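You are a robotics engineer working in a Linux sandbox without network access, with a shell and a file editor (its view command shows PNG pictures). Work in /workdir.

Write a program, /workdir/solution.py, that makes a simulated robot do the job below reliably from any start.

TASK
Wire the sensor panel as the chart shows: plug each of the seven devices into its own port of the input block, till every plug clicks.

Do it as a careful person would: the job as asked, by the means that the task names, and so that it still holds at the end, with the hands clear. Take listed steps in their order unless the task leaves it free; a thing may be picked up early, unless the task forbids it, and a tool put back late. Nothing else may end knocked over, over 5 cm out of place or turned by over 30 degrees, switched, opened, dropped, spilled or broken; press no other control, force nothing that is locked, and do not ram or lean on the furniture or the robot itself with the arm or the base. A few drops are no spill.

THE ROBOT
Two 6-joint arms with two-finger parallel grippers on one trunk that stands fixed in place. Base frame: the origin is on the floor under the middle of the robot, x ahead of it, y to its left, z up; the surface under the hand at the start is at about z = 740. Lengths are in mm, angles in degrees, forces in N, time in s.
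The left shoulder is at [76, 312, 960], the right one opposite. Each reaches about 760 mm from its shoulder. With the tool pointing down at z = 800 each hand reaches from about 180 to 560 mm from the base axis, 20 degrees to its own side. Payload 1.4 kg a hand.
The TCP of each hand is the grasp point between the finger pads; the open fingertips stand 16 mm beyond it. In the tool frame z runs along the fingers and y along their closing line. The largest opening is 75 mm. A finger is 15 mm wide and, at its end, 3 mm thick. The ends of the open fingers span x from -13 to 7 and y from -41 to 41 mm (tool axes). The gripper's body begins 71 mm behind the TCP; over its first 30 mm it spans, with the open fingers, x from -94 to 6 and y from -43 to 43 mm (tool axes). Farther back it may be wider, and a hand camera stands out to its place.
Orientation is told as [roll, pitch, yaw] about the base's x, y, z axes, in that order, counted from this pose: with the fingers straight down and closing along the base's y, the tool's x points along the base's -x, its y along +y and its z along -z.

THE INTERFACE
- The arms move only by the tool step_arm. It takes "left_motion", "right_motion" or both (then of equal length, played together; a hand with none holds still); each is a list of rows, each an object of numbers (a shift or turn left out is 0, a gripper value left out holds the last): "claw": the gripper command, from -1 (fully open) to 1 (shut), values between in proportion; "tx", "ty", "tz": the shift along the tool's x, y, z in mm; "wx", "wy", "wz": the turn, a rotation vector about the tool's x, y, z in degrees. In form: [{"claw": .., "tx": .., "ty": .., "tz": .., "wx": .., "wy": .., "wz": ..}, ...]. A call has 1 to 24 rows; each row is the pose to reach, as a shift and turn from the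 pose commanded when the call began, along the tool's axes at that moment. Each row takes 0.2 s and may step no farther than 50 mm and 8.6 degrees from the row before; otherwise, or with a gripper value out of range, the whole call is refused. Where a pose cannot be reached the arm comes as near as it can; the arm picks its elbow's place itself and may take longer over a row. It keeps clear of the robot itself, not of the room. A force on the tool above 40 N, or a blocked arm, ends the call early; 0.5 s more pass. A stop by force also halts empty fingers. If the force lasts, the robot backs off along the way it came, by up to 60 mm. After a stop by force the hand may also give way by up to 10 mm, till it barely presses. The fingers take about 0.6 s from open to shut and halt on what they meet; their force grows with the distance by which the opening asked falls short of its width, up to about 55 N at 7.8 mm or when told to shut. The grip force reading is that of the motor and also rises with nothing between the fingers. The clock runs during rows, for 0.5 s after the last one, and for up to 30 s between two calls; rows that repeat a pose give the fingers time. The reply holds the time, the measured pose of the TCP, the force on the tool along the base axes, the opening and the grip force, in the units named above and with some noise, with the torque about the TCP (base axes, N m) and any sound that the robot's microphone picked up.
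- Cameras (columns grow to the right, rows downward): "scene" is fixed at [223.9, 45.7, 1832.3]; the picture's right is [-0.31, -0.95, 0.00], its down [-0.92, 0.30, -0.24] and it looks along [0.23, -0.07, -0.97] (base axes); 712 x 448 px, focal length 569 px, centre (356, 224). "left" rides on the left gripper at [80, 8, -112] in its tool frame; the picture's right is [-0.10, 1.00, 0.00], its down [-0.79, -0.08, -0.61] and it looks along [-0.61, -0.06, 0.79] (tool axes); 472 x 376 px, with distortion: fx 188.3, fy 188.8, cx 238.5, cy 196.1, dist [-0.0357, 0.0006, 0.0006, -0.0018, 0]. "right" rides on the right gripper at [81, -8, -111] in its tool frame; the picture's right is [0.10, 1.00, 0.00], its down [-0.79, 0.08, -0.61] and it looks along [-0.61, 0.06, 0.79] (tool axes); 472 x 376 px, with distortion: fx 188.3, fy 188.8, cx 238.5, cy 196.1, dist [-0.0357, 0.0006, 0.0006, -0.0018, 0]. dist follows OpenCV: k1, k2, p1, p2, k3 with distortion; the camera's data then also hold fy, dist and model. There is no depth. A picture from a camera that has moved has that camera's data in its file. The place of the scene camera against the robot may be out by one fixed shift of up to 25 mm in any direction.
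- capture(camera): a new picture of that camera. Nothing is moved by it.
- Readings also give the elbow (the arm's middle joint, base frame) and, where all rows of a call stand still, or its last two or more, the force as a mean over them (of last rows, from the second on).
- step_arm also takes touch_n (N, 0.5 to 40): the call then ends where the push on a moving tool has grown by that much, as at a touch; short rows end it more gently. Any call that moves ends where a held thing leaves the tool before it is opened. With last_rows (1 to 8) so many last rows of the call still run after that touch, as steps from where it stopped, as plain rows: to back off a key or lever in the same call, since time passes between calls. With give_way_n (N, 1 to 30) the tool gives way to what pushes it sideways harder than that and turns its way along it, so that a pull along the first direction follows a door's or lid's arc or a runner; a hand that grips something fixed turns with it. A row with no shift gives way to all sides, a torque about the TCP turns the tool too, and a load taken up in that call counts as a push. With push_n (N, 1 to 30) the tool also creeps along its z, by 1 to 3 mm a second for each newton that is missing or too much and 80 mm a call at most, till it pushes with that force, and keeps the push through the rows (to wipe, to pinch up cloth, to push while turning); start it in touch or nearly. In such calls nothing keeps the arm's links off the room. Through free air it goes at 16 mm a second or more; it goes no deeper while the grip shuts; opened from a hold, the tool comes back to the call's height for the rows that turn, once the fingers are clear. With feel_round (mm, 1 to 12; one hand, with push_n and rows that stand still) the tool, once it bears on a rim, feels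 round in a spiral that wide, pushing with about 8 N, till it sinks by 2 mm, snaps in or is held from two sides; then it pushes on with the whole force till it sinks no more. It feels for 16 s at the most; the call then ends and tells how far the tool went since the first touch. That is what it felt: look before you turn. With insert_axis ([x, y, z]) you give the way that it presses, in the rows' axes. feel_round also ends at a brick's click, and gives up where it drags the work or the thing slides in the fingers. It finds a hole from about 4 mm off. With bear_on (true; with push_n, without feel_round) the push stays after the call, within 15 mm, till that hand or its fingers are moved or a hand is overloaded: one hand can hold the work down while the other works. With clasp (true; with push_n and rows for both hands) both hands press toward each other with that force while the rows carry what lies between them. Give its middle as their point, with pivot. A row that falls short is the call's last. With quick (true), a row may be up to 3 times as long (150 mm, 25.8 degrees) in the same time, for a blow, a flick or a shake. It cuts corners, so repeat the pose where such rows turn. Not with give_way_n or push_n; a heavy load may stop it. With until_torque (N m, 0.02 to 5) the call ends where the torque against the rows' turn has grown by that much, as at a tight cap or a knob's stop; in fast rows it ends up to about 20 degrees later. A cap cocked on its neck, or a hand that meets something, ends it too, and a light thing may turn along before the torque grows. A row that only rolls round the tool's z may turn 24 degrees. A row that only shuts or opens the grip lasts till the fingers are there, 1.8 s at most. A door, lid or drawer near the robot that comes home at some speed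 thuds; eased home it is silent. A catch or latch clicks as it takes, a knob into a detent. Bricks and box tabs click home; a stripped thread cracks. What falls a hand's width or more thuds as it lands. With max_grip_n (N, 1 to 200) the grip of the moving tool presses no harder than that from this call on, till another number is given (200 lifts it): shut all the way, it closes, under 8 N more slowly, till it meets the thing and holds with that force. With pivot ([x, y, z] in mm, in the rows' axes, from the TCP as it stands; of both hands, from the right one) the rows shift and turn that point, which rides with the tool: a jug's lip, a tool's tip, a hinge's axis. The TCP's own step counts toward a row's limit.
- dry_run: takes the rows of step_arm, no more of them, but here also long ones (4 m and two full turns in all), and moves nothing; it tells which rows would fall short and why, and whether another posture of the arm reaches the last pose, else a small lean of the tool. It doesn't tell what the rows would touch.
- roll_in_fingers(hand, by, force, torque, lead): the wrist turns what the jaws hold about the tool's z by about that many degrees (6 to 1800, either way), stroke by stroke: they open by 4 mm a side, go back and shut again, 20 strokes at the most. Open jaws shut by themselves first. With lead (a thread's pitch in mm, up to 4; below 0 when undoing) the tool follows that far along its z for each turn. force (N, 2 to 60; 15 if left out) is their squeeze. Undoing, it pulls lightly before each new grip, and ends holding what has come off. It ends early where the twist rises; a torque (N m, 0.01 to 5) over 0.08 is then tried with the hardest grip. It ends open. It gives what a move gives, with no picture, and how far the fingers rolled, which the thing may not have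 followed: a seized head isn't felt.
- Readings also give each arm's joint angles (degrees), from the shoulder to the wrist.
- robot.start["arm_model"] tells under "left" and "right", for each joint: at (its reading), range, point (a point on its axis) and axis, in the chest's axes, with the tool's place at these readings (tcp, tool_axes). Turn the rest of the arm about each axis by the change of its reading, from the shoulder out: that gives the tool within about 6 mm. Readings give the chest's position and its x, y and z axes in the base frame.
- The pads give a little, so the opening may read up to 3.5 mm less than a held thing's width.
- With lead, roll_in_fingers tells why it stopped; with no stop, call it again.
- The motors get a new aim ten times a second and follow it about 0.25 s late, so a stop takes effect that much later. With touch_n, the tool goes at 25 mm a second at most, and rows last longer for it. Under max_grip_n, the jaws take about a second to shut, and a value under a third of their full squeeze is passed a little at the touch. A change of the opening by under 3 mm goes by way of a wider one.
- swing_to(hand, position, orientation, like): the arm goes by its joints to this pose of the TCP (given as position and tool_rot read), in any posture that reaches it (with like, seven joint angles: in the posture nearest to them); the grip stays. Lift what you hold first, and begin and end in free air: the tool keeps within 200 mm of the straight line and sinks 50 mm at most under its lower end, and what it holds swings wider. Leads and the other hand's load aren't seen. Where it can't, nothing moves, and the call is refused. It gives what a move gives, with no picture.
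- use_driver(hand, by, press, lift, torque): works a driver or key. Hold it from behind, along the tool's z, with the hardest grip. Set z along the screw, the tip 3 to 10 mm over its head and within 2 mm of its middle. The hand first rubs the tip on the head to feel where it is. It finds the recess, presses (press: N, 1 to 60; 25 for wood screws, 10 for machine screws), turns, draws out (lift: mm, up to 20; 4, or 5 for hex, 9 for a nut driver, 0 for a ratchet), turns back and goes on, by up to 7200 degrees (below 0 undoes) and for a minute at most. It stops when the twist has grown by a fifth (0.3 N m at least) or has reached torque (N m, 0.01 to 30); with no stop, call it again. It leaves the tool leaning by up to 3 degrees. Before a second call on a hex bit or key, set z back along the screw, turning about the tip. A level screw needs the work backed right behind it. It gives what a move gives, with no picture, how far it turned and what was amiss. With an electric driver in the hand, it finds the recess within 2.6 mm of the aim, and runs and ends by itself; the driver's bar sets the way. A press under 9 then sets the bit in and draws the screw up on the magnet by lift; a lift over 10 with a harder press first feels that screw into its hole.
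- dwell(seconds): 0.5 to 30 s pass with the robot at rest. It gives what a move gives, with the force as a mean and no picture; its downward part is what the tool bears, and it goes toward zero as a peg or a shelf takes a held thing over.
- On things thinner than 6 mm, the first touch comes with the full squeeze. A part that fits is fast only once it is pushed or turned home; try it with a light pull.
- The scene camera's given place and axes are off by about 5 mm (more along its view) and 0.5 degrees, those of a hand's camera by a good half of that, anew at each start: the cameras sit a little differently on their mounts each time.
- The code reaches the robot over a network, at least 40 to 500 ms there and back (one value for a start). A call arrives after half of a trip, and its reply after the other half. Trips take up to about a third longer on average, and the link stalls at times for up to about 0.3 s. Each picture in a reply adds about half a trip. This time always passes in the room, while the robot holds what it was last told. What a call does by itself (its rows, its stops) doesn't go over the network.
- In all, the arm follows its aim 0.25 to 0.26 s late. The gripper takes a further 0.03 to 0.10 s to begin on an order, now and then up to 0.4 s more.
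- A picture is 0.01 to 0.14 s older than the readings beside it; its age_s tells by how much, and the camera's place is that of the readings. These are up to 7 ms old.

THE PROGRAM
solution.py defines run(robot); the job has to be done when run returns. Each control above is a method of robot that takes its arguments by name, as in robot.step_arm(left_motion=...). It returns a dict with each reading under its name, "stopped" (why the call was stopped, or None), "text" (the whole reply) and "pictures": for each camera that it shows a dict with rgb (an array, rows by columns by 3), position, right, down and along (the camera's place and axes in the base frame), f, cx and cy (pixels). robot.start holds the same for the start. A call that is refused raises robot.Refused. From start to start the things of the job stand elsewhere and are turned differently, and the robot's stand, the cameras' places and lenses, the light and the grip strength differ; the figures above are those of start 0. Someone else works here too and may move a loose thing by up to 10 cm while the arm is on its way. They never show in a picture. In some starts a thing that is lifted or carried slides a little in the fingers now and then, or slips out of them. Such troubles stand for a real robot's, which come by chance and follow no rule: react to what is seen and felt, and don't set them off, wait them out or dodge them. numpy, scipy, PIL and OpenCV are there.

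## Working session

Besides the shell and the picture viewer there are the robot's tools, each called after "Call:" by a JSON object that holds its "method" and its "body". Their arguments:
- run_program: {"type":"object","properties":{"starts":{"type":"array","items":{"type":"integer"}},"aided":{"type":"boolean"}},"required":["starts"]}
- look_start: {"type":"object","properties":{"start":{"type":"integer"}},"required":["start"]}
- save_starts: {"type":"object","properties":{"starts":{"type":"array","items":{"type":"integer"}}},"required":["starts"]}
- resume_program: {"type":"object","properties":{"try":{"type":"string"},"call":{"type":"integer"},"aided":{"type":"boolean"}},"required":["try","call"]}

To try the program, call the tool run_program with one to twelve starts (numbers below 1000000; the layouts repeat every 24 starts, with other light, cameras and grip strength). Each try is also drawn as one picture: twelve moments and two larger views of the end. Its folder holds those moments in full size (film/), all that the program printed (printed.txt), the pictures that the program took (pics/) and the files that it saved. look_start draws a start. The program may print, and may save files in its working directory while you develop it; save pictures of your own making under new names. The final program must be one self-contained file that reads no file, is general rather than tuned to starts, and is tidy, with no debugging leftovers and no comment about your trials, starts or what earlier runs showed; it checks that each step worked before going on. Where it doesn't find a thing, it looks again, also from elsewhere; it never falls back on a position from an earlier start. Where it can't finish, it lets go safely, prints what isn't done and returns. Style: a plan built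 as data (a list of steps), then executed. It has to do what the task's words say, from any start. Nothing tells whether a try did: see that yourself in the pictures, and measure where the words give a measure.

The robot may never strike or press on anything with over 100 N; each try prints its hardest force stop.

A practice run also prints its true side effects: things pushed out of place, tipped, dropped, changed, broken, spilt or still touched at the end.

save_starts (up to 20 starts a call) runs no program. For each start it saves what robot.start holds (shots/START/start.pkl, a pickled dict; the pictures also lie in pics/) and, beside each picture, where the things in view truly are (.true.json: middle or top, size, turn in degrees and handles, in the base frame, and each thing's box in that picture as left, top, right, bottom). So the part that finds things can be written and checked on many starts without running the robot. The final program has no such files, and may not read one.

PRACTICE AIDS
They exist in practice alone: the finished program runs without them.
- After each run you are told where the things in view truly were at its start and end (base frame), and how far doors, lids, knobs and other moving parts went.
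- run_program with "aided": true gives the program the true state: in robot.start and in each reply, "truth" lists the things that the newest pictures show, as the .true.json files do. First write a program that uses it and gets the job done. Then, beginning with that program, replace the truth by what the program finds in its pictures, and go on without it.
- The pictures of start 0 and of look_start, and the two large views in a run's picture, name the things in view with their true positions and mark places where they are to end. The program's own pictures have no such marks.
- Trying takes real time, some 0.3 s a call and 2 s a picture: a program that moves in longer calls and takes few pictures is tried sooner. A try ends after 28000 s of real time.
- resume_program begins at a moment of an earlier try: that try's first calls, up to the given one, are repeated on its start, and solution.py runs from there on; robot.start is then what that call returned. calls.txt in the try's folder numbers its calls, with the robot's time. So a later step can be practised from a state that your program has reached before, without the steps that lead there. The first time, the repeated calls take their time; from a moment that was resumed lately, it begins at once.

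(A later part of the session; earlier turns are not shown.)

```bash
cd /workdir; cat > dev/tr.sh <<'E'
#!/bin/bash
# tr.sh run from to [extra exclude regex]
awk -v a=$2 -v b=$3 '{n=substr($1,2)+0} n>=a && n<=b' /workdir/runs/$1/trace.txt | grep -v -E "${4:-look |follow|route cost|yaws}" | sed -E -e 's/ t[0-9]+ c[0-9]+//' -e 's/\(the readings are from.*//' -e 's/  +/ /g' -e 's/\[ /[/g' | cut -c1-${W:-200}
E
chmod +x dev/tr.sh; dev/tr.sh 014_start5 20 260
```

```text
#21 fingers [(0.96, ([-1.2, 0.1, -3. ])), (0.93, ([-1.3, 0.1, -2.7])), (0.92, ([-1.2, 0.1, -3.1])), (0.96, ([-1.2, 0.1, -3. ]))]
#21 === STEP rest ['right']
#22 === STEP plug_in ['BIN B', '1']
#31 survey [(0, 'y', 0.73, ([-47., 252., 8.]), -90, 0), (1, 'y', 0.79, ([-165., 119., 8.]), -99, 0), (2, 'y', 0.68, ([39., 223., 8.]), -80, 0), (3, 'y', 0.7, ([-3., 216., 8.]), -79, 0), (4, 'y', 0.77,
#31 choices True [(0, (([59., 0., 0., 99.]), 0.0)), (1, (([59., 0., 0., 130.]), 0.0)), (2, (([59., 0., 0., 83.]), 0.0)), (3, (([59., 0., 0., 99.]), 0.0)), (4, (([63., 8., 0., 126.]), 1.2)), (5, (([59.
#34 close [-0.06 -0.15 0. ] [-0.15 -0.99 0. ] 0.85 0.72
#34 grip [59. 0. 0. 130.] 0.0
#35 settle [0.8 1.3 -0.6]
#37 at grip [-0.09 -0.67 0. ] 0.75 tool off [-1.7 -0.9 1.2]
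#37 held back 32.5 deep 1.0 side -1.7 lean 59
#40 hold gap 14.3 slide 0.4 score 0.47 tip [28.6 0. 27.2]
#43 hold gap 14.3 slide -1.0 score 0.36 tip [27.8 0. 26.7]
#45 settle [-1.4 0.5 -2.6]
#45 before BIN B yaw -15.0 ahead -2.5 tip [-3.9 0.5 3.4]
#47 lowered tip [0.1 0.2 -5.9] axis [0.02 -0. -1. ]
#48 pressed 6 F [-3.3, 0.9, 10.3] tip [-1. -1.2 -5.7] axis [0.02 -0. -1. ] False
#49 pressed 12 F [-2.5, 0.9, 12.1] tip [-1.9 -0.7 -7. ] axis [0.04 -0. -1. ] False
#50 call step_arm left F [-1.4, 0.2, 12.7] gap 14.3 ['heard: snap']
#50 pressed 18 F [-1.4, 0.2, 12.7] tip [-2.6 -0.8 -11.8] axis [0.07 -0.01 -1. ] True
#54 === STEP plug_in ['1', 'BIN B']
#65 survey [(0, 'y', 0.78, ([-79., 250., 8.]), -83, 0), (1, 'y', 0.75, ([-47., 252., 8.]), -91, 0), (2, 'y', 0.69, ([-3., 216., 8.]), -79, 0), (3, 'y', 0.68, ([39., 223., 8.]), -79, 0), (4, 'y', 0.79,
#65 choices True [(4, (([63., 16., 10., 132.]), 4.2))]
#67 close [-0.06 0. 0. ] [-0.31 -0.95 0. ] 0.82 0.64
#67 grip [63. 16. 10. 132.] 4.2
#68 settle [1.7 0.9 -2.8]
#72 at grip [-0.41 -0.66 0. ] 0.75 tool off [-2. -3.7 5.6]
#72 held back 29.1 deep -8.2 side 0.4 lean 60
#75 hold gap 13.8 slide 1.4 score 0.52 tip [22.4 0. 33.2]
#77 hold gap 13.8 slide -0.3 score 0.36 tip [22.2 0. 33. ]
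#79 settle [-0.6 1.9 -3.4]
#80 settle [-0.5 -0.5 -1.1]
#80 before 1 yaw -15.0 ahead -2.5 tip [-3. -0.5 4.9]
#82 lowered tip [0.3 1.4 -6.3] axis [0.01 -0. -1. ]
#83 pressed 6 F [-1.7, 0.2, 9.6] tip [-1.4 0.8 -6.5] axis [0.02 -0.01 -1. ] False
#84 pressed 12 F [-3.1, 2.4, 13.2] tip [-2.2 -0.3 -7.9] axis [0.03 -0.01 -1. ] False
#85 pressed 18 F [-4.8, 2.5, 16.3] tip [-2.9 1.8 -10.4] axis [0.07 -0.03 -1. ] False
#86 call step_arm left F [-1.1, -0.3, -0.2] gap 13.7 ['stopped in row 6 (left hand): the arm was blocked; the commanded pose is now the measured one']
#86 pressed 24 F [-1.1, -0.3, -0.2] tip [-0.6 -0.4 -8.4] axis [0.16 -0.07 -0.99] False
#89 call swing_to left F [0.1, 0.5, 0.7] gap 13.7 {'hand': 'left'} []
#91 hold gap 13.7 slide 0.1 score 0.43 tip [22.3 0. 33.1]
#93 settle [3.2 1. -11.8]
#94 settle [-2.4 0. -3.1]
#95 settle [-1.7 0.4 -0.5]
#95 before 1 yaw -15.0 ahead -6 tip [-7.7 0.4 5.5]
#97 lowered tip [-1.3 -0.7 -2.3] axis [0.02 -0. -1. ]
#99 hold gap 13.9 slide 0.0 score 0.42 tip [22.3 0. 33.1]
#101 settle [-2.9 1.5 -0.3]
#102 settle [-1.7 -1.2 0.1]
#103 settle [-0.28 -0.92 -0. ]
#103 before 1 yaw -15.0 ahead 1 tip [0.7 -0.9 6. ]
#105 lowered tip [10.5 -4.4 -3.7] axis [0.04 -0.02 -1. ]
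#107 hold gap 13.9 slide 0.1 score 0.43 tip [22.4 0. 33.1]
#109 settle [-1.2 2.8 -7.3]
#110 settle [-1.3 1.4 -1.9]
#111 settle [-0.9 1.5 -1.8]
#112 settle [-0.8 1.3 -1.8]
#112 before 1 yaw -15.0 ahead -2.5 tip [-3.3 1.3 4.2]
#114 lowered tip [6.8 0.2 -1.5] axis [0.04 -0.01 -1. ]
#116 hold gap 13.9 slide -0.2 score 0.43 tip [22.2 0. 33. ]
#118 settle [-1.2 5.8 -3.9]
#119 settle [3.4 2.1 2.1]
#120 settle [-0.4 2.3 -0.8]
#121 settle [1.1 1.8 0.4]
#121 before 1 yaw -15.0 ahead -9 tip [-7.9 1.8 6.4]
#123 lowered tip [-3.1 0.4 -4.7] axis [0.03 -0. -1. ]
#124 pressed 6 F [-1.6, 1.0, 9.0] tip [-4.4 -0.3 -6.1] axis [0.03 -0. -1. ] False
#125 pressed 12 F [-3.8, 2.0, 12.7] tip [-3.7 -1.2 -7.5] axis [0.06 -0.01 -1. ] False
#126 pressed 18 F [-3.0, 4.0, 16.6] tip [-3.1 0.3 -10.4] axis [0.1 -0.03 -0.99] False
#127 call step_arm left F [2.7, -1.2, -1.0] gap 13.9 ['stopped in row 6 (left hand): the arm was blocked; the commanded pose is now the measured one']
#127 pressed 24 F [2.7, -1.2, -1.0] tip [-0.2 -1.2 -8.5] axis [0.19 -0.07 -0.98] False
#130 call swing_to left F [-0.5, -0.4, 0.1] gap 13.9 {'hand': 'left'} []
#132 hold gap 13.9 slide -0.0 score 0.42 tip [22.2 0. 33. ]
#134 settle [-6. 0.3 -11.4]
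#135 settle [-6.8 0.3 -10.5]
#136 settle [-6.8 -0.2 -10.4]
#137 settle [-6.8 -0.3 -10.2]
#137 before 1 yaw -15.0 ahead 4 tip [-2.8 -0.3 -4.2]
#139 lowered tip [5.7 -0.2 -5.7] axis [0.01 0. -1. ]
#140 pressed 6 F [-1.6, 1.3, 7.9] tip [4.3 0. -5.9] axis [0.01 0. -1. ] False
#141 pressed 12 F [-3.3, 2.1, 13.1] tip [3.4 -0.5 -7.4] axis [0.02 0. -1. ] False
#142 pressed 18 F [-4.2, 1.4, 15.3] tip [2.7 0.5 -9.8] axis [0.05 -0.01 -1. ] False
#143 call step_arm left F [-1.9, 0.5, -0.6] gap 14.0 ['heard: snap', 'stopped in row 6 (left hand): the arm was blocked; the commanded pose is now the measured one']
#143 pressed 24 F [-1.9, 0.5, -0.6] tip [4.3 -0.2 -12. ] axis [0.12 -0.04 -0.99] True
#147 call swing_to left F [-0.1, 0.0, 0.0] gap 27.7 {'hand': 'left'} []
#148 === STEP plug_in ['VACUUM', '2']
#158 survey [(0, 'y', 0.73, ([36., -251., 8.]), 90, 0), (1, 'y', 0.81, ([-131., -239., 8.]), 91, 0), (2, 'y', 0.8, ([-173., -239., 8.]), 91, 0), (3, 'y', 0.74, ([-5., -251., 8.]), 90, 0)] {(1, 2): 0.7
#158 choices True [(0, (([59., 0., 0., 69.]), 0.1)), (1, (([59., 0., 0., 124.]), 0.0)), (2, (([59., 0., 0., 133.]), 0.0)), (3, (([59., 0., 0., 86.]), 3.4))]
#161 close [0.23 -0.16 0. ] [-0.01 1. 0. ] 0.84 0.7
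#161 grip [59. 0. 0. 124.] 0.0
#162 settle [-0.47 -0.91 0.98]
#164 at grip [0.14 0.08 0. ] 0.73 tool off [-0.7 0.4 1.1]
#164 held back 32.6 deep 1.1 side 0.8 lean 59
#167 hold gap 14.5 slide 0.2 score 0.41 tip [28.7 0. 27.1]
#169 hold gap 14.5 slide -0.8 score 0.33 tip [28. 0. 26.7]
#171 settle [0.82 -0.4 0.44]
#171 before VACUUM yaw 15.0 ahead -2.5 tip [-1.7 -0.4 6.4]
#173 lowered tip [0.2 0. -5.2] axis [0.02 0. -1. ]
#174 pressed 6 F [0.0, 1.3, 7.1] tip [0. -0.2 -5.4] axis [0.03 0. -1. ] False
#175 pressed 12 F [-3.1, -0.4, 11.4] tip [-0.4 0.2 -7. ] axis [0.04 0.01 -1. ] False
#176 pressed 18 F [-1.2, 0.4, 13.6] tip [-1.6 0.4 -8.9] axis [0.07 0.01 -1. ] False
#177 call step_arm right F [-0.6, -0.9, -0.1] gap 14.5 ['stopped in row 6 (right hand): the arm was blocked; the commanded pose is now the measured one']
#177 pressed 24 F [-0.6, -0.9, -0.1] tip [0.6 0.7 -9.6] axis [0.13 0.02 -0.99] False
#180 call swing_to right F [0.5, 0.6, -0.3] gap 14.5 {'hand': 'right'} []
#182 hold gap 14.5 slide 0.3 score 0.36 tip [28.3 0. 26.8]
#184 settle [0.7 0. -13.2]
#185 settle [-0.7 -0.2 -11.9]
#186 settle [-8.6 -4. -3.7]
#187 settle [-6.8 -2.9 -4.6]
#187 before VACUUM yaw 15.0 ahead -6 tip [-12.8 -2.9 1.4]
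#189 lowered tip [-5.8 0.1 -4.5] axis [0.01 0. -1. ]
#190 pressed 6 F [1.7, 0.3, 6.2] tip [-6.2 0.6 -5. ] axis [0.02 0.01 -1. ] False
#191 pressed 12 F [0.9, -0.4, 10.2] tip [-6.9 0.8 -6. ] axis [0.04 0.01 -1. ] False
#192 pressed 18 F [0.2, -0.3, 12.4] tip [-8.1 0.5 -7.6] axis [0.07 0.02 -1. ] False
#193 call step_arm right F [0.7, -0.3, -0.5] gap 14.5 ['stopped in row 6 (right hand): the arm was blocked; the commanded pose is now the measured one']
#193 pressed 24 F [0.7, -0.3, -0.5] tip [-5.5 0.5 -6.9] axis [0.13 0.03 -0.99] False
#196 call swing_to right F [0.0, 0.7, -0.2] gap 14.5 {'hand': 'right'} []
#198 hold gap 14.5 slide 1.0 score 0.26 tip [29.1 0. 27.3]
#200 settle [-4.6 0.7 -3. ]
#201 settle [-2.2 0.4 -0.9]
#202 settle [-0.7 1.3 -0.4]
#203 settle [-1.2 0.6 -1.3]
#203 before VACUUM yaw 15.0 ahead 1 tip [-0.2 0.6 4.7]
#205 lowered tip [6.9 1.7 -5.9] axis [0.02 0. -1. ]
#206 pressed 6 F [-1.8, 0.2, 7.5] tip [7. 2. -6.5] axis [0.04 0.01 -1. ] False
#207 pressed 12 F [-1.1, -0.3, 11.3] tip [6.9 2.6 -7.4] axis [0.06 0.01 -1. ] False
#208 pressed 18 F [-1.8, -0.3, 12.8] tip [6.2 3.8 -9.2] axis [0.09 0.02 -1. ] False
#209 call step_arm right F [0.5, 0.6, -0.6] gap 14.5 ['stopped in row 6 (right hand): the arm was blocked; the commanded pose is now the measured one']
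#209 pressed 24 F [0.5, 0.6, -0.6] tip [9.3 3.3 -7.6] axis [0.16 0.03 -0.99] False
#212 call swing_to right F [0.1, 1.3, 0.2] gap 14.5 {'hand': 'right'} []
#214 hold gap 14.5 slide 0.1 score 0.28 tip [29.2 0. 27.4]
#216 settle [-2.4 -0. -2.3]
#217 settle [-1.3 -1.7 -1.4]
#218 settle [-0.37 -0.7 -0.3 ]
#218 before VACUUM yaw 15.0 ahead -2.5 tip [-2.9 -0.7 5.7]
#220 lowered tip [6.3 0.3 -3.8] axis [0.04 0. -1. ]
#221 pressed 6 F [2.9, 1.9, 4.8] tip [6.4 0.9 -6.3] axis [0.04 0. -1. ] False
#222 pressed 12 F [-0.9, -0.3, 9.2] tip [6.3 1.5 -7.7] axis [0.06 0.01 -1. ] False
#223 pressed 18 F [-1.0, 0.6, 12.2] tip [5.4 1.5 -9.7] axis [0.1 0.02 -1. ] False
#224 call step_arm right F [0.5, 0.2, -1.3] gap 14.5 ['stopped in row 6 (right hand): the arm was blocked; the commanded pose is now the measured one']
#224 pressed 24 F [0.5, 0.2, -1.3] tip [8.1 1.7 -8. ] axis [0.16 0.03 -0.99] False
#227 call swing_to right F [0.2, -0.2, -0.5] gap 14.5 {'hand': 'right'} []
#229 hold gap 14.5 slide 0.3 score 0.28 tip [29.5 0. 27.6]
#231 settle [-1.5 -1.8 -2. ]
#232 settle [-0.8 -1.5 -1.3]
#233 settle [0.4 -1.3 0.4]
#234 settle [-0.01 0.31 -0.09]
#234 before VACUUM yaw 15.0 ahead -9 tip [-9. 0.3 5.9]
#236 lowered tip [-7.3 0.1 -6.2] axis [0.02 0. -1. ]
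#237 pressed 6 F [-1.8, -1.5, 8.6] tip [-7.1 -0.4 -6.6] axis [0.02 0. -1. ] False
#238 pressed 12 F [-2.6, -0.9, 11.9] tip [-7.9 0.3 -7.3] axis [0.04 0.01 -1. ] False
#239 pressed 18 F [-0.9, 0.2, 13.1] tip [-9.1 1.5 -9.1] axis [0.07 0.02 -1. ] False
#240 pressed 24 F [-0.7, -1.0, 15.8] tip [-12. 0.8 -12.6] axis [0.12 0.02 -0.99] False
#244 hold gap 14.5 slide -1.0 score 0.28 tip [28.7 0. 27. ]
#246 settle [-2. 0.9 -2.1]
#247 settle [-0.71 0.28 -0.95]
#247 before VACUUM yaw 15.0 ahead 4 tip [3.3 0.3 5.1]
#249 lowered tip [10.1 1.9 -5.5] axis [0.03 0.01 -1. ]
#250 SETBACK VACUUM the plug does not click
```

```bash
cd /workdir && wc -l src/* && cat src/0_head.py src/1_job_data.py src/a_geometry.py src/b_view.py
```

```text
   10 src/0_head.py
    5 src/1_job_data.py
   90 src/a_geometry.py
  149 src/b_view.py
   91 src/c_panel.py
   52 src/d_hand.py
  199 src/e_plugs.py
   42 src/f_chain.py
  219 src/g_arm.py
   82 src/h_bench.py
  154 src/i_planning.py
  261 src/j_actions.py
 1354 total
import functools
import itertools
import math
from dataclasses import dataclass, field

import cv2
import numpy as np
from scipy.spatial import cKDTree
from scipy.spatial.distance import cdist
from scipy.spatial.transform import Rotation

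# The chart's rows: device, port. Far ports come first, so that the hand never has to reach past a plugged lead.
WIRING = [('NETWORK', 'NET'), ('SUPPLY', '24 V'), ('BIN B', '1'), ('VACUUM', '2'), ('BIN A', '3'), ('BIN C', '5'), ('NEST', '6')]

TABLE_Z, AHEAD, MAX_GAP = 740.0, 460.0, 75.0


# ---------------------------------------------------------------- geometry

UP = np.array([0.0, 0.0, 1.0])
DOWN_POSE = np.diag([-1.0, 1.0, -1.0])


def unit(v):
    v = np.asarray(v, float)
    return v / (np.linalg.norm(v, axis=-1, keepdims=True) + 1e-12)


def rot(axis, degrees):
    return cv2.Rodrigues(unit(axis) * math.radians(degrees))[0]


def rotvec(R):
    return Rotation.from_matrix(R).as_rotvec()


def pose(R, p):
    T = np.eye(4)
    T[:3, :3], T[:3, 3] = R, p
    return T


def inv(T):
    return pose(T[:3, :3].T, -T[:3, :3].T @ T[:3, 3])


def placed(T, points):
    return np.asarray(points, float) @ T[:3, :3].T + T[:3, 3]


def shifted(T, by):
    return pose(T[:3, :3], T[:3, 3] + by)


def nudged(T, d):
    """T shifted by d[:3] (mm) and turned about its own origin by d[3:] (radians), in the outer axes."""
    return pose(cv2.Rodrigues(np.asarray(d[3:], float))[0] @ T[:3, :3], T[:3, 3] + d[:3])


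def difference(A, B):
    """The nudge that takes A to B."""
    return np.r_[B[:3, 3] - A[:3, 3], rotvec(B[:3, :3] @ A[:3, :3].T)]


def between(A, B, share):
    return nudged(A, share * difference(A, B))


def apart(A, B):
    """Distance (mm) and angle (degrees) between two poses."""
    d = difference(A, B)
    return np.linalg.norm(d[:3]), math.degrees(np.linalg.norm(d[3:]))


def squared_up(columns):
    u, _, vt = np.linalg.svd(np.array(columns, float).T)
    return u @ vt


def tool_axes(yaw, tilt):
    """At yaw 0 the hand's camera is on the robot's side of the fingers; a positive tilt lowers it."""
    return rot(UP, yaw) @ rot([0, 1, 0], -tilt) @ DOWN_POSE


def glide(A, B, most_mm, most_degrees):
    """Poses from just after A to B. Roll, tilt and yaw change evenly, so the wrist never turns round the back."""
    mm = apart(A, B)[0]
    a, b = Rotation.from_matrix([A[:3, :3] @ DOWN_POSE, B[:3, :3] @ DOWN_POSE]).as_euler('xyz', degrees=True)
    count = max(1, math.ceil(max(mm / most_mm, np.linalg.norm(b - a) / most_degrees)))
    shares = np.arange(1, count + 1)[:, None] / count
    turns = Rotation.from_euler('xyz', a + shares * (b - a), degrees=True).as_matrix() @ DOWN_POSE
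    return [pose(R, p) for R, p in zip(turns, A[:3, 3] + shares * (B[:3, 3] - A[:3, 3]))]


def heading(degrees, rise=0.0):
    a, b = np.broadcast_arrays(np.radians(degrees), np.radians(rise))
    return np.stack([np.cos(a) * np.cos(b), np.sin(a) * np.cos(b), np.sin(b)], -1)


def grid(*ranges):
    return np.stack(np.meshgrid(*ranges, indexing='ij'), -1).reshape(-1, len(ranges)).astype(float)


def ramp(value, low, high):
    return np.clip((value - low) / (high - low), 0, 1)


# ---------------------------------------------------------------- pictures

def sample(image, uv):
    flat = uv.reshape(-1, 2).astype(np.float32)
    n = len(flat)
    flat = np.concatenate([flat, np.zeros((1024 - n % 1024, 2), np.float32)]).reshape(-1, 1024, 2)
    out = cv2.remap(image, flat, None, cv2.INTER_LINEAR, borderMode=cv2.BORDER_REPLICATE)
    return out.reshape((-1,) + image.shape[2:])[:n].reshape(uv.shape[:-1] + image.shape[2:])


class View:
    """A picture and the pose T of its camera (camera axes: right, down, along)."""

    def __init__(self, picture):
        self.rgb = np.asarray(picture['rgb'])[:, :, :3].astype(np.float32)
        self.height, self.width = self.rgb.shape[:2]
        self.focus = np.array([picture['f'], picture.get('fy', picture['f'])])
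        self.centre = np.array([picture['cx'], picture['cy']])
        self.distortion = [float(k) for k in picture.get('dist', [0] * 5)]
        self.told = pose(squared_up([picture['right'], picture['down'], picture['along']]), picture['position'])
        self.T = self.told
        self.blind = np.zeros((self.height, self.width), bool)
        r, g, b = np.moveaxis(self.rgb, 2, 0)
        total = r + g + b + 40
        self.channel = {'light': 0.5 * np.log(total), 'yellow': (r + g - 2 * b) / total, 'green': 3 * (g - r) / total}
        table = self.channel['yellow'] < -0.09
        self.table_level = float(np.median(b[table])) if table.sum() > 3000 else None
        self.table_tone = float(np.percentile(self.channel['yellow'][table], 30)) if table.sum() > 3000 else -0.2
        self.tints = {}

    def project(self, points, T=None):
        T = self.T if T is None else T
        Q = (np.asarray(points, float) - T[:3, 3]) @ T[:3, :3]
        z = np.maximum(Q[..., 2], 1e-3)
        x, y = np.clip(Q[..., 0] / z, -2.5, 2.5), np.clip(Q[..., 1] / z, -2.5, 2.5)
        k1, k2, p1, p2, _ = self.distortion
        r2 = np.minimum(x * x + y * y, 6.0)
        g = 1 + k1 * r2 + k2 * r2 * r2
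        x, y = x * g + 2 * p1 * x * y + p2 * (r2 + 2 * x * x), y * g + p1 * (r2 + 2 * y * y) + 2 * p2 * x * y
        return np.stack([x, y], -1) * self.focus + self.centre

    def shows(self, uv):
        u, v = np.round(uv[..., 0]).astype(int), np.round(uv[..., 1]).astype(int)
        inside = (u >= 2) & (u < self.width - 2) & (v >= 2) & (v < self.height - 2)
        return inside & ~self.blind[np.clip(v, 0, self.height - 1), np.clip(u, 0, self.width - 1)]

    def cover(self, bodies, grow, T=None):
        """Mask of the convex bodies (each a set of points), grown by so many pixels."""
        T = self.T if T is None else T
        mask = np.zeros(self.blind.shape, np.uint8)
        for body in bodies:
            uv = self.project(body[(body - T[:3, 3]) @ T[:3, 2] > 5], T)
            if len(uv) > 2:
                cv2.fillConvexPoly(mask, cv2.convexHull(np.round(uv).astype(np.int32)), 1)
        return cv2.dilate(mask, cv2.getStructuringElement(cv2.MORPH_ELLIPSE, (2 * grow + 1,) * 2)) > 0


class Outline:
    """Points on the edges of a known body; a camera's pose is found by laying them on a picture's edges."""

    def __init__(self):
        self.rows, self.boxes = [], []

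    def add(self, point, along, out, channel, sign, faces=(UP, -UP), part=''):
        """`sign` is 1 where the channel is higher inside the body, -1 where it is lower, 0 where either may be."""
        self.rows.append((point, along, out, *faces, channel, sign, part))

    def add_box(self, low, high, channel, sign, spacing):
        low, high, eye = np.array(low, float), np.array(high, float), np.eye(3)
        self.boxes.append((low, high))
        for i, sj, sk in itertools.product(range(3), (-1, 1), (-1, 1)):
            face_j, face_k = sj * eye[(i + 1) % 3], sk * eye[(i + 2) % 3]
            count = round((high[i] - low[i]) / spacing)
            for step in range(1, count):
                point = (low + high) / 2 + (high - low) * ((step / count - 0.5) * eye[i] + (face_j + face_k) / 2)
                self.add(point, eye[i], face_j + face_k, channel, sign, (face_j, face_k))

    def add_dark_disc(self, centre, radius, part=''):
        for out in heading(np.arange(0, 360, 30)):
            self.add(centre + radius * out, np.cross(UP, out), out, 'light', -1, part=part)

    def finish(self):
        (self.point, self.along, self.out, self.face1, self.face2,
         self.channel, self.sign, self.part) = (np.array(column) for column in zip(*self.rows))
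        return self

    def distance(self, points):
        """From the body's boxes; below zero inside one."""
        low, high = np.moveaxis(np.array(self.boxes), 1, 0)
        beyond = np.maximum(low - points[:, None], points[:, None] - high)
        return (np.linalg.norm(np.maximum(beyond, 0), axis=2) + np.minimum(beyond.max(2), 0)).min(1)

    def hides(self, eye, points):
        ray = eye - points
        ray = np.where(np.abs(ray) < 1e-6, 1e-6, ray)
        hidden = np.zeros(points.shape[:-1], bool)
        for low, high in self.boxes:
            a, b = (low + 0.3 - points) / ray, (high - 0.3 - points) / ray
            enter, leave = np.minimum(a, b).max(-1), np.maximum(a, b).min(-1)
            hidden |= (enter < leave) & (leave > 0) & (enter < 1)
        return hidden

    def match(self, view, T, reach, without=()):
        """The points in sight, their pixels and normals, how far off along these an edge is seen, and whether one is."""
        ray = unit(T[:3, 3] - self.point)
        f1, f2 = (ray * self.face1).sum(1), (ray * self.face2).sum(1)
        use = np.where(self.sign == 0, np.maximum(f1, f2) > 0.05, (f1 * f2 < 0) & (np.maximum(f1, f2) > 0.2))
        uv = view.project(self.point, T)
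        use &= view.shows(uv) & (ray @ T[:3, 2] < -0.3) & ~np.isin(self.part, list(without))
        use[use] = ~self.hides(T[:3, 3], self.point[use])
        index, uv = np.flatnonzero(use), uv[use]
        normal = unit(view.project(self.point[index] + 0.5 * self.along[index], T) - uv)[:, ::-1] * [1, -1]
        normal *= np.sign(((view.project(self.point[index] + 0.5 * self.out[index], T) - uv) * normal).sum(1))[:, None]
        steps = np.arange(-reach - 1.5, reach + 1.6, 0.5)
        spots = uv[:, None] + normal[:, None] * steps[:, None]
        profile = np.zeros(spots.shape[:2], np.float32)
        for name, image in view.channel.items():
            rows = self.channel[index] == name
            profile[rows] = sample(image, spots[rows])
        drop, sign = profile[:, :-4] - profile[:, 4:], self.sign[index][:, None]
        drop = np.where(sign == 0, np.abs(drop), drop * sign)
        middle = drop[:, 1:-1]
        peak = (middle >= drop[:, :-2]) & (middle > drop[:, 2:]) & (middle > 0.045)
        score = peak * np.sqrt(np.abs(middle)) * (1 - 0.5 * (steps[3:-3] / reach) ** 2)
        i, k = np.arange(len(index)), score.argmax(1)
        a, b, c = drop[i, k], drop[i, k + 1], drop[i, k + 2]
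        offset = steps[k + 3] + 0.25 * (a - c) / np.minimum(a - 2 * b + c, -1e-6)
        return index, uv, normal, offset, (score[i, k] > 0) & view.shows(spots[i, k + 3])

    def track(self, view, T, reaches, spread, without=()):
        """The fitted camera pose, the share of edge points that it explains, and its information matrix."""
        start, prior = T, np.repeat(spread, 3) ** -2.0
        for reach in reaches:
            index, uv, normal, offset, found = self.match(view, T, reach, without)
            if found.sum() < 25:
                return start, 0.0, np.zeros((6, 6))
            points, seen, normal = self.point[index[found]], (uv + normal * offset[:, None])[found], normal[found]
            now = view.project(points, T)
            error = ((seen - now) * normal).sum(1)
            J = np.stack([((view.project(points, nudged(T, d)) - now) * normal).sum(1) for d in np.eye(6) * 1e-4], 1) * 1e4
            moved, step = difference(start, T), np.zeros(6)
            for _ in range(4):
                weight = 0.5 / (1 + ((error - J @ step) / max(0.4, 0.25 * reach)) ** 2) ** 2
                information = J.T @ (J * weight[:, None])
                step = np.linalg.solve(information + np.diag(prior), J.T @ (weight * error) - prior * moved)
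            T = nudged(T, step)
        return T, float((np.abs(error - J @ step) < 0.8).sum() / len(index)), information
```

```bash
cd /workdir && cat src/g_arm.py src/h_bench.py
```

```text
class Arm:
    """One arm. Its readings are off by degrees, so each picture of the panel teaches a model of where it truly is.

    Poses that go in and out of this class are true ones, in the panel's frame.
    """

    LINK_MASS = np.array([1.5, 1.0, 0.45, 0.35, 0.8])
    YIELD = np.degrees(1 / np.array([80, 80, 80, 40, 10, 10]))      # degrees per N m
    IDLE_FRICTION = np.array([0.42, 0.33, 0.38, 0.68, 0.72, 0.78])      # degrees by which an unloaded joint trails its aim
    # Prior spread of the model: the panel's place; each joint's offset, flex under load and play; the camera's mount.
    SPREAD = np.r_[25, 25, 8, 0.008, 0.008, 0.08, np.radians([1, 1.5, 1.5, 3, 3, 3]), np.radians([0.01, 0.15, 0.3, 0.8, 0.8, 0.01]),
                   np.radians([0.15] * 6), [1.5] * 3, [0.005] * 3]

    def __init__(self, robot, side):
        self.robot, self.side, self.sign = robot, side, 1 if side == 'left' else -1
        self.chain = Chain(robot.start, side)
        self.base = pose(np.eye(3), [-AHEAD, 0, -TABLE_Z])      # the robot's base in the panel's frame
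        self.model, self.sightings, self.drift = np.zeros(len(self.SPREAD)), [], np.zeros(6)
        self.sag, self.stickiness = np.zeros(6), np.ones(6)
        self.table_level = 120.0
        self.aim, self.aim_is_sure = None, False
        self.take(robot.start)
        self.rest = np.array([0.0, 20, 115, 60, 90, 0])
        self.told_mount = self.mount = inv(self.reading) @ View(robot.start['pictures'][side]).told

    def take(self, reply):
        turn = Rotation.from_euler('xyz', reply[self.side + '_tool_rot'], degrees=True).as_matrix()
        self.reading = pose(turn @ DOWN_POSE, reply[self.side + '_position'])
        self.aim = self.reading if self.aim is None else self.aim
        self.gap = reply[self.side + '_finger_gap']
        self.joints = list(reply[self.side + '_joint angles'])
        self.q = self.chain.solve(self.reading, np.array(self.joints)[Chain.JOINTS], 0)[0]
        self.trail = self.chain.solve(self.aim, self.q, 0)[0] - self.q

    # ---- where the hand truly is

    def load(self, q):
        """Rough torque of the arm's weight on each joint."""
        F, P, A = self.chain.forward(q)
        lever = np.array([(P[1] + P[2]) / 2, (P[2] + P[3]) / 2, (P[3] + P[4]) / 2, P[4], 0.7 * P[5] + 0.3 * F[:3, 3]]) - P[:, None]
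        reach = lever[..., 0] * A[:, None, 1] - lever[..., 1] * A[:, None, 0]
        return np.triu(reach, -1) @ self.LINK_MASS * 9.81e-3

    def camera(self, q, play, with_jacobian=False):
        m, load = self.model, self.load(q)
        F, P, A = self.chain.forward(q + np.degrees(m[6:12] + m[12:18] * load + m[18:24] * play))
        B = nudged(np.eye(4), m[:6]) @ self.base
        C = B @ F @ self.mount @ nudged(np.eye(4), m[24:])
        if not with_jacobian:
            return C
        A, R, eye, zero = A @ B[:3, :3].T, C[:3, :3], np.eye(3), np.zeros((3, 3))
        joints = np.vstack([np.cross(A, C[:3, 3] - placed(B, P)).T, A.T])
        return C, np.hstack([np.block([[eye, np.cross(eye, C[:3, 3] - m[:3]).T], [zero, eye]]),
                             joints, joints * load, joints * play, np.block([[R, zero], [zero, R]])])

    def learn(self, T, information):
        covariance = 0.4 * np.linalg.inv(information + 1e-6 * np.eye(6)) + np.diag([0.5] * 3 + [0.003] * 3) ** 2
        self.sightings.append((self.q, self.play(), T, np.linalg.inv(covariance)))
        for _ in range(4 if len(self.sightings) < 4 else 1):
            H = np.diag(self.SPREAD ** -2.0)
            g = -H @ self.model
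            for q, play, seen, weight in self.sightings[:8] + self.sightings[8:][-60:]:
                C, J = self.camera(q, play, True)
                error = difference(C, seen)
                weight = weight / (1 + (len(self.sightings) > 3) * (error @ weight @ error) / 25)
                H, g = H + J.T @ weight @ J, g + J.T @ weight @ error
            self.model = self.model + np.linalg.solve(H, g)

    def play(self):
        return np.clip(self.trail / 0.5, -1, 1)

    def tool(self, q=None):
        camera = self.camera(self.q, self.play()) if q is None else self.camera(q, np.zeros(6))
        return nudged(camera, self.drift) @ inv(self.mount)

    def joints_for(self, T, q=None, margin=4.0):
        """Joint readings that put the tool at T, or None."""
        q = self.q if q is None else q
        for allowed in (30, 5, 1):
            q, miss = self.chain.solve(self.chain.forward(q)[0] @ inv(self.tool(q)) @ T, q, margin)
            if miss > allowed:
                return None
        return q

    # ---- looking

    def snapshot(self):
        view = View(self.robot.capture(camera=self.side)['pictures'][self.side])
        view.blind = view.cover(hand_silhouette(self.gap), 2, self.mount)
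        view.table_level = self.table_level = view.table_level or self.table_level
        q = self.chain.solve(view.told @ inv(self.told_mount), self.q, 0)[0]
        self.q, self.trail = q, self.trail + self.q - q
        return view

    def look(self, without=()):
        """A picture with the true pose of its camera; `without` names sockets that are plugged."""
        view = self.snapshot()
        expected = self.camera(self.q, self.play())
        if len(self.sightings) < 4:
            T, share, information = lock_on_panel(view, expected, without)
        else:
            spread = (3, 0.015) if len(self.sightings) < 8 else (1.2, 0.005)
            T, share, information = PANEL.track(view, expected, [5, 4, 3, 2, 2], spread, without)
            if 0 < share < 0.5:
                wider = PANEL.track(view, expected, [12, 10, 8, 6, 4, 3, 2, 2], (6, 0.03), without)
                T, share, information = wider if wider[1] > share + 0.15 else (T, share, information)
        view.locked, self.drift = share > (0.6 if len(self.sightings) < 4 else 0.42), np.zeros(6)
        if view.locked:
            self.learn(T, information)
            self.drift = difference(self.camera(self.q, self.play()), T)
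        view.T = nudged(self.camera(self.q, self.play()), self.drift)
        note(f'look {self.side} share {share:.2f} surprise', difference(expected, T) * [1, 1, 1, 57.3, 57.3, 57.3]); keep(self, view) #DEV
        return view

    def find_fingers(self, views):
        """Corrects the camera's mount from pictures of the open fingers. Tells whether they were seen."""
        outline, fits = finger_outline(self.gap), []
        for view in views:
            view.blind = np.zeros_like(view.blind)
            fits.append(outline.track(view, self.told_mount, [9, 8, 6, 5, 4, 3, 2, 2], (3, 0.004)))
        offsets = [difference(self.told_mount, T) for T, share, _ in fits if share > 0.6]
        note('fingers', [(round(f[1], 2), difference(self.told_mount, f[0])[:3]) for f in fits]) #DEV
        if offsets:
            self.mount = nudged(self.told_mount, np.median(offsets, 0))
        return bool(offsets)

    # ---- moving

    def confirm_aim(self):
        """Rows count from the robot's commanded pose, which no reading tells. A swing to where the hand is sets it."""
        angles = Rotation.from_matrix(self.reading[:3, :3] @ DOWN_POSE).as_euler('xyz', degrees=True)
        try:
            reply = self.robot.swing_to(hand=self.side, position=self.reading[:3, 3].tolist(), orientation=angles.tolist(), like=self.joints)
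        except self.robot.Refused as why:
            note('swing refused', why) #DEV
            return
        self.aim, self.aim_is_sure = self.reading, not reply['stopped']
        self.take(reply)

    def send(self, aims, gap=None, **options):
        """Plays the aims (poses as the robot reads them), split into rows of allowed length. Returns the last reply."""
        poses = [self.aim]
        for aim in aims:
            last, (mm, degrees) = poses[-1], apart(poses[-1], aim)
            parts = math.ceil(max(mm / 48, degrees / 8.3, 1e-6))
            poses += [between(last, aim, (i + 1) / parts) for i in range(parts)]
        for first in range(1, len(poses), 24):
            part = poses[first:first + 24]
            rows = [dict(zip(('tx', 'ty', 'tz', 'wx', 'wy', 'wz'), np.r_[D[:3, 3], np.degrees(rotvec(D[:3, :3]))].round(4).tolist()))
                    for D in inv(self.aim) @ np.array(part)]
            if gap is not None:
                rows = [{**row, 'claw': float(np.clip(1 - 2 * gap / MAX_GAP, -1, 1))} for row in rows]
            reply = self.robot.step_arm(**{self.side + '_motion': rows}, **options)
            reply['cut'] = bool(reply['stopped']) or 'out of reach' in reply['text']
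            self.aim, self.aim_is_sure = (None, False) if reply['cut'] else (part[-1], self.aim_is_sure)
            self.take(reply)
            if reply['cut']:
                break
        return reply

    def friction(self, q, torque=0.0):
        """Degrees by which each joint trails a moving aim."""
        return self.stickiness * (self.IDLE_FRICTION + 0.16 * self.YIELD * np.abs(self.load(q) + torque))

    def aim_at(self, q):
        return self.chain.forward(np.clip(q + self.sag, self.chain.low + 1, self.chain.high - 1))[0]

    def follow(self, path, gap=None, speed=1.0, free=True, **options):
        """Goes through the joint waypoints, each joint's aim leading by its friction. `free`: it ends in free air."""
        if not self.aim_is_sure:
            self.confirm_aim()
        aims, before = [], self.q
        for q in path:
            step = q - before
            mm, degrees = apart(self.chain.forward(before)[0], self.chain.forward(q)[0])
            count = max(1, math.ceil(max(mm / 42, degrees / 7.5, np.abs(step).max() / 9) / speed))
            way = np.clip(step / 0.12, -1, 1)
            lead = way * self.friction(q)
            aims += [self.aim_at(before + share * step + lead) for share in np.arange(1, count + 1) / count]
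            before = q
        reply = self.send(aims + aims[-1:], gap, **options)
        miss = np.clip(before - self.q, -1, 1)
        note('  follow', int(free), 'miss', before - self.q, 'way', way.round(), 'sag', self.sag, 'stick', self.stickiness, 'q', self.q.round()) #DEV
        if free and not reply['cut']:
            self.sag = np.clip(0.9 * self.sag + 0.45 * miss, -1.5, 1.5)
            self.stickiness = np.clip(self.stickiness + 0.08 * miss * way, 0.6, 1.6)
        return reply

    def press(self, point, force, rows=5):
        """Leans on what the point touches with this force. The joints are springs: each one's aim leads by its share."""
        _, origins, axes = self.chain.forward(self.q)
        torque = np.cross(axes, placed(inv(self.base), point) - origins) @ (self.base[:3, :3].T @ force) / 1000
        lead = self.YIELD * torque + np.clip(torque / 0.5, -1, 1) * self.friction(self.q, -torque)
        aim = self.aim_at(self.q + lead)
        return self.send([between(self.aim, aim, share) for share in np.arange(1, rows + 1) / rows] + [aim])

    def relax(self):
        self.send([between(self.aim, self.aim_at(self.q), share) for share in (0.3, 0.6, 1, 1)])

    def straight(self, A, B, q):
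        """Joint waypoints along the straight line from A to B, or None."""
        path = []
        for T in glide(A, B, 40, 15):
            q = self.joints_for(T, q, margin=2.5)
            if q is None:
                return None
            path.append(q)
        return path

    def line(self, T, **options):
        """Goes straight to T. Tells whether the move ran to its end."""
        path = self.straight(self.tool(), T, self.q)
        if path is None: note('line unreachable') #DEV
        return path is not None and not self.follow(path, **options)['cut']

    def grip(self, gap, **options):
        return self.send([self.aim] * 3, gap, **options)


# ---------------------------------------------------------------- what stands in the way

SEATED_DEPTH, TETHER = 11.0, 240.0


def colour_of(socket):
    return {**DEVICES, **PORTS}[socket][2]


def standing(socket):
    return Plug(colour_of(socket), SOCKETS[socket] - SEATED_DEPTH * UP, -UP)


def arch(a, b):
    """The likely course of a cable from plug a to plug b."""
    s = np.linspace(0, 1, 40)[:, None]
    ends = a.at(PLUG_LENGTH), b.at(PLUG_LENGTH)
    curves = [(1 - s) ** 3 * ends[0] + 3 * (1 - s) ** 2 * s * (ends[0] - pull * a.axis) + 3 * (1 - s) * s ** 2 * (ends[1] - pull * b.axis)
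              + s ** 3 * ends[1] for pull in range(20, 200, 15)]
    return min(curves, key=lambda curve: abs(np.linalg.norm(np.diff(curve, axis=0), axis=1).sum() - CABLE_LENGTH))


class Bench:
    """The table as last seen: the panel, the plugs and cables, and tall things such as the chart."""

    CELL = 4.0
    XS, YS = np.arange(-320, 400, CELL), np.arange(-600, 601, CELL)
    CELLS = grid(XS, YS, [0]).reshape(len(XS), len(YS), 3)
    ON_PANEL = (np.abs(CELLS[..., :2]) < np.add(PLATE, 12)).all(2)

    def __init__(self):
        self.plugged = []
        self.arches = {}
        self.loose, self.cables = {1: [], -1: []}, {1: [], -1: []}
        self.seen_bare = np.zeros(self.ON_PANEL.shape, bool)
        self.note_table([])
        self.arrange()

    def note_table(self, views):
        """Whatever is beyond the panel and has never shown the table's blue counts as a tall thing."""
        for view in views:
            uv = view.project(self.CELLS)
            self.seen_bare |= (sample(view.channel['yellow'], uv) < view.table_tone / 2) & view.shows(uv)
        bare = cv2.morphologyEx(self.seen_bare.astype(np.uint8), cv2.MORPH_OPEN, np.ones((2, 2)), borderValue=0)
        self.top = cv2.morphologyEx(bare | self.ON_PANEL, cv2.MORPH_CLOSE, np.ones((9, 9))) > 0
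        tall = (~self.top & (self.CELLS[..., 0] > PLATE[0] + 45)).astype(np.uint8)
        self.from_tall = self.CELL * (cv2.distanceTransform(1 - tall, cv2.DIST_L2, 5) - cv2.distanceTransform(tall, cv2.DIST_L2, 5))
        self.from_edge = self.CELL * cv2.distanceTransform((self.top & ~self.ON_PANEL).astype(np.uint8), cv2.DIST_L2, 5)

    def lookup(self, plan, points):
        return sample(plan, (points[..., 1::-1] - [self.YS[0], self.XS[0]]) / self.CELL)

    def arrange(self, but=None):
        """Gathers the obstacles, leaving out one plug and the cable right behind it."""
        def tree(parts):
            return cKDTree(np.vstack([[0, 0, -500], *parts]))
        backs = np.arange(6, 50, 5.0)
        cables = np.vstack([[0, 0, -500], *self.cables[1], *self.cables[-1], *self.arches.values()])
        if but is not None:
            cables = cables[cdist(cables, but.at(np.arange(40, 95, 5))).min(1) > 8]
        self.fixed = tree([standing(socket).at(backs) for socket in self.plugged if but is None or np.linalg.norm(standing(socket).tip - but.tip) > 1]
                          + [centre - 7 * UP for centre in [*SOCKETS.values(), CAP]])
        self.movable = tree([plug.at(backs) for plug in self.loose[1] + self.loose[-1] if plug is not but])
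        self.bendable = tree([cables])

    def room(self, poses, balls):
        """For each pose of these balls: their distance from fixed things, from loose plugs and from cables."""
        points = np.concatenate([placed(T, balls[:, :3]) for T in poses])
        radius, fingertip = np.tile(balls[:, 3], len(poses)), np.tile((balls[:, 2] > 0) & (balls[:, 3] == 0), len(poses))
        from_tall = self.lookup(self.from_tall, points)
        ground = np.minimum(points[:, 2], PANEL.distance(points)) + 6 * fingertip      # the fingertips may graze
        fixed = np.min([ground, np.maximum(from_tall, (points[:, 2] - 70 + 2 * from_tall) / 2.2) - 6,
                        self.fixed.query(points, distance_upper_bound=90)[0] - 8.5 + 3 * fingertip], 0)
        distances = [fixed, self.movable.query(points, distance_upper_bound=90)[0] - 8, self.bendable.query(points, distance_upper_bound=90)[0] - CABLE_RADIUS]
        return np.minimum(np.stack(distances, 1) - radius[:, None], 99).reshape(len(poses), len(balls), 3).min(1)

    def crowding(self, poses, balls, margins):
        """For each pose a cost that grows as the balls come nearer than the margins; about 10 at a touch."""
        short = np.maximum(1 - self.room(poses, balls) / margins, 0)
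        return (np.minimum(short, [99, 2, 1.5]) ** 2) @ [16.0, 5.0, 1.5]
```

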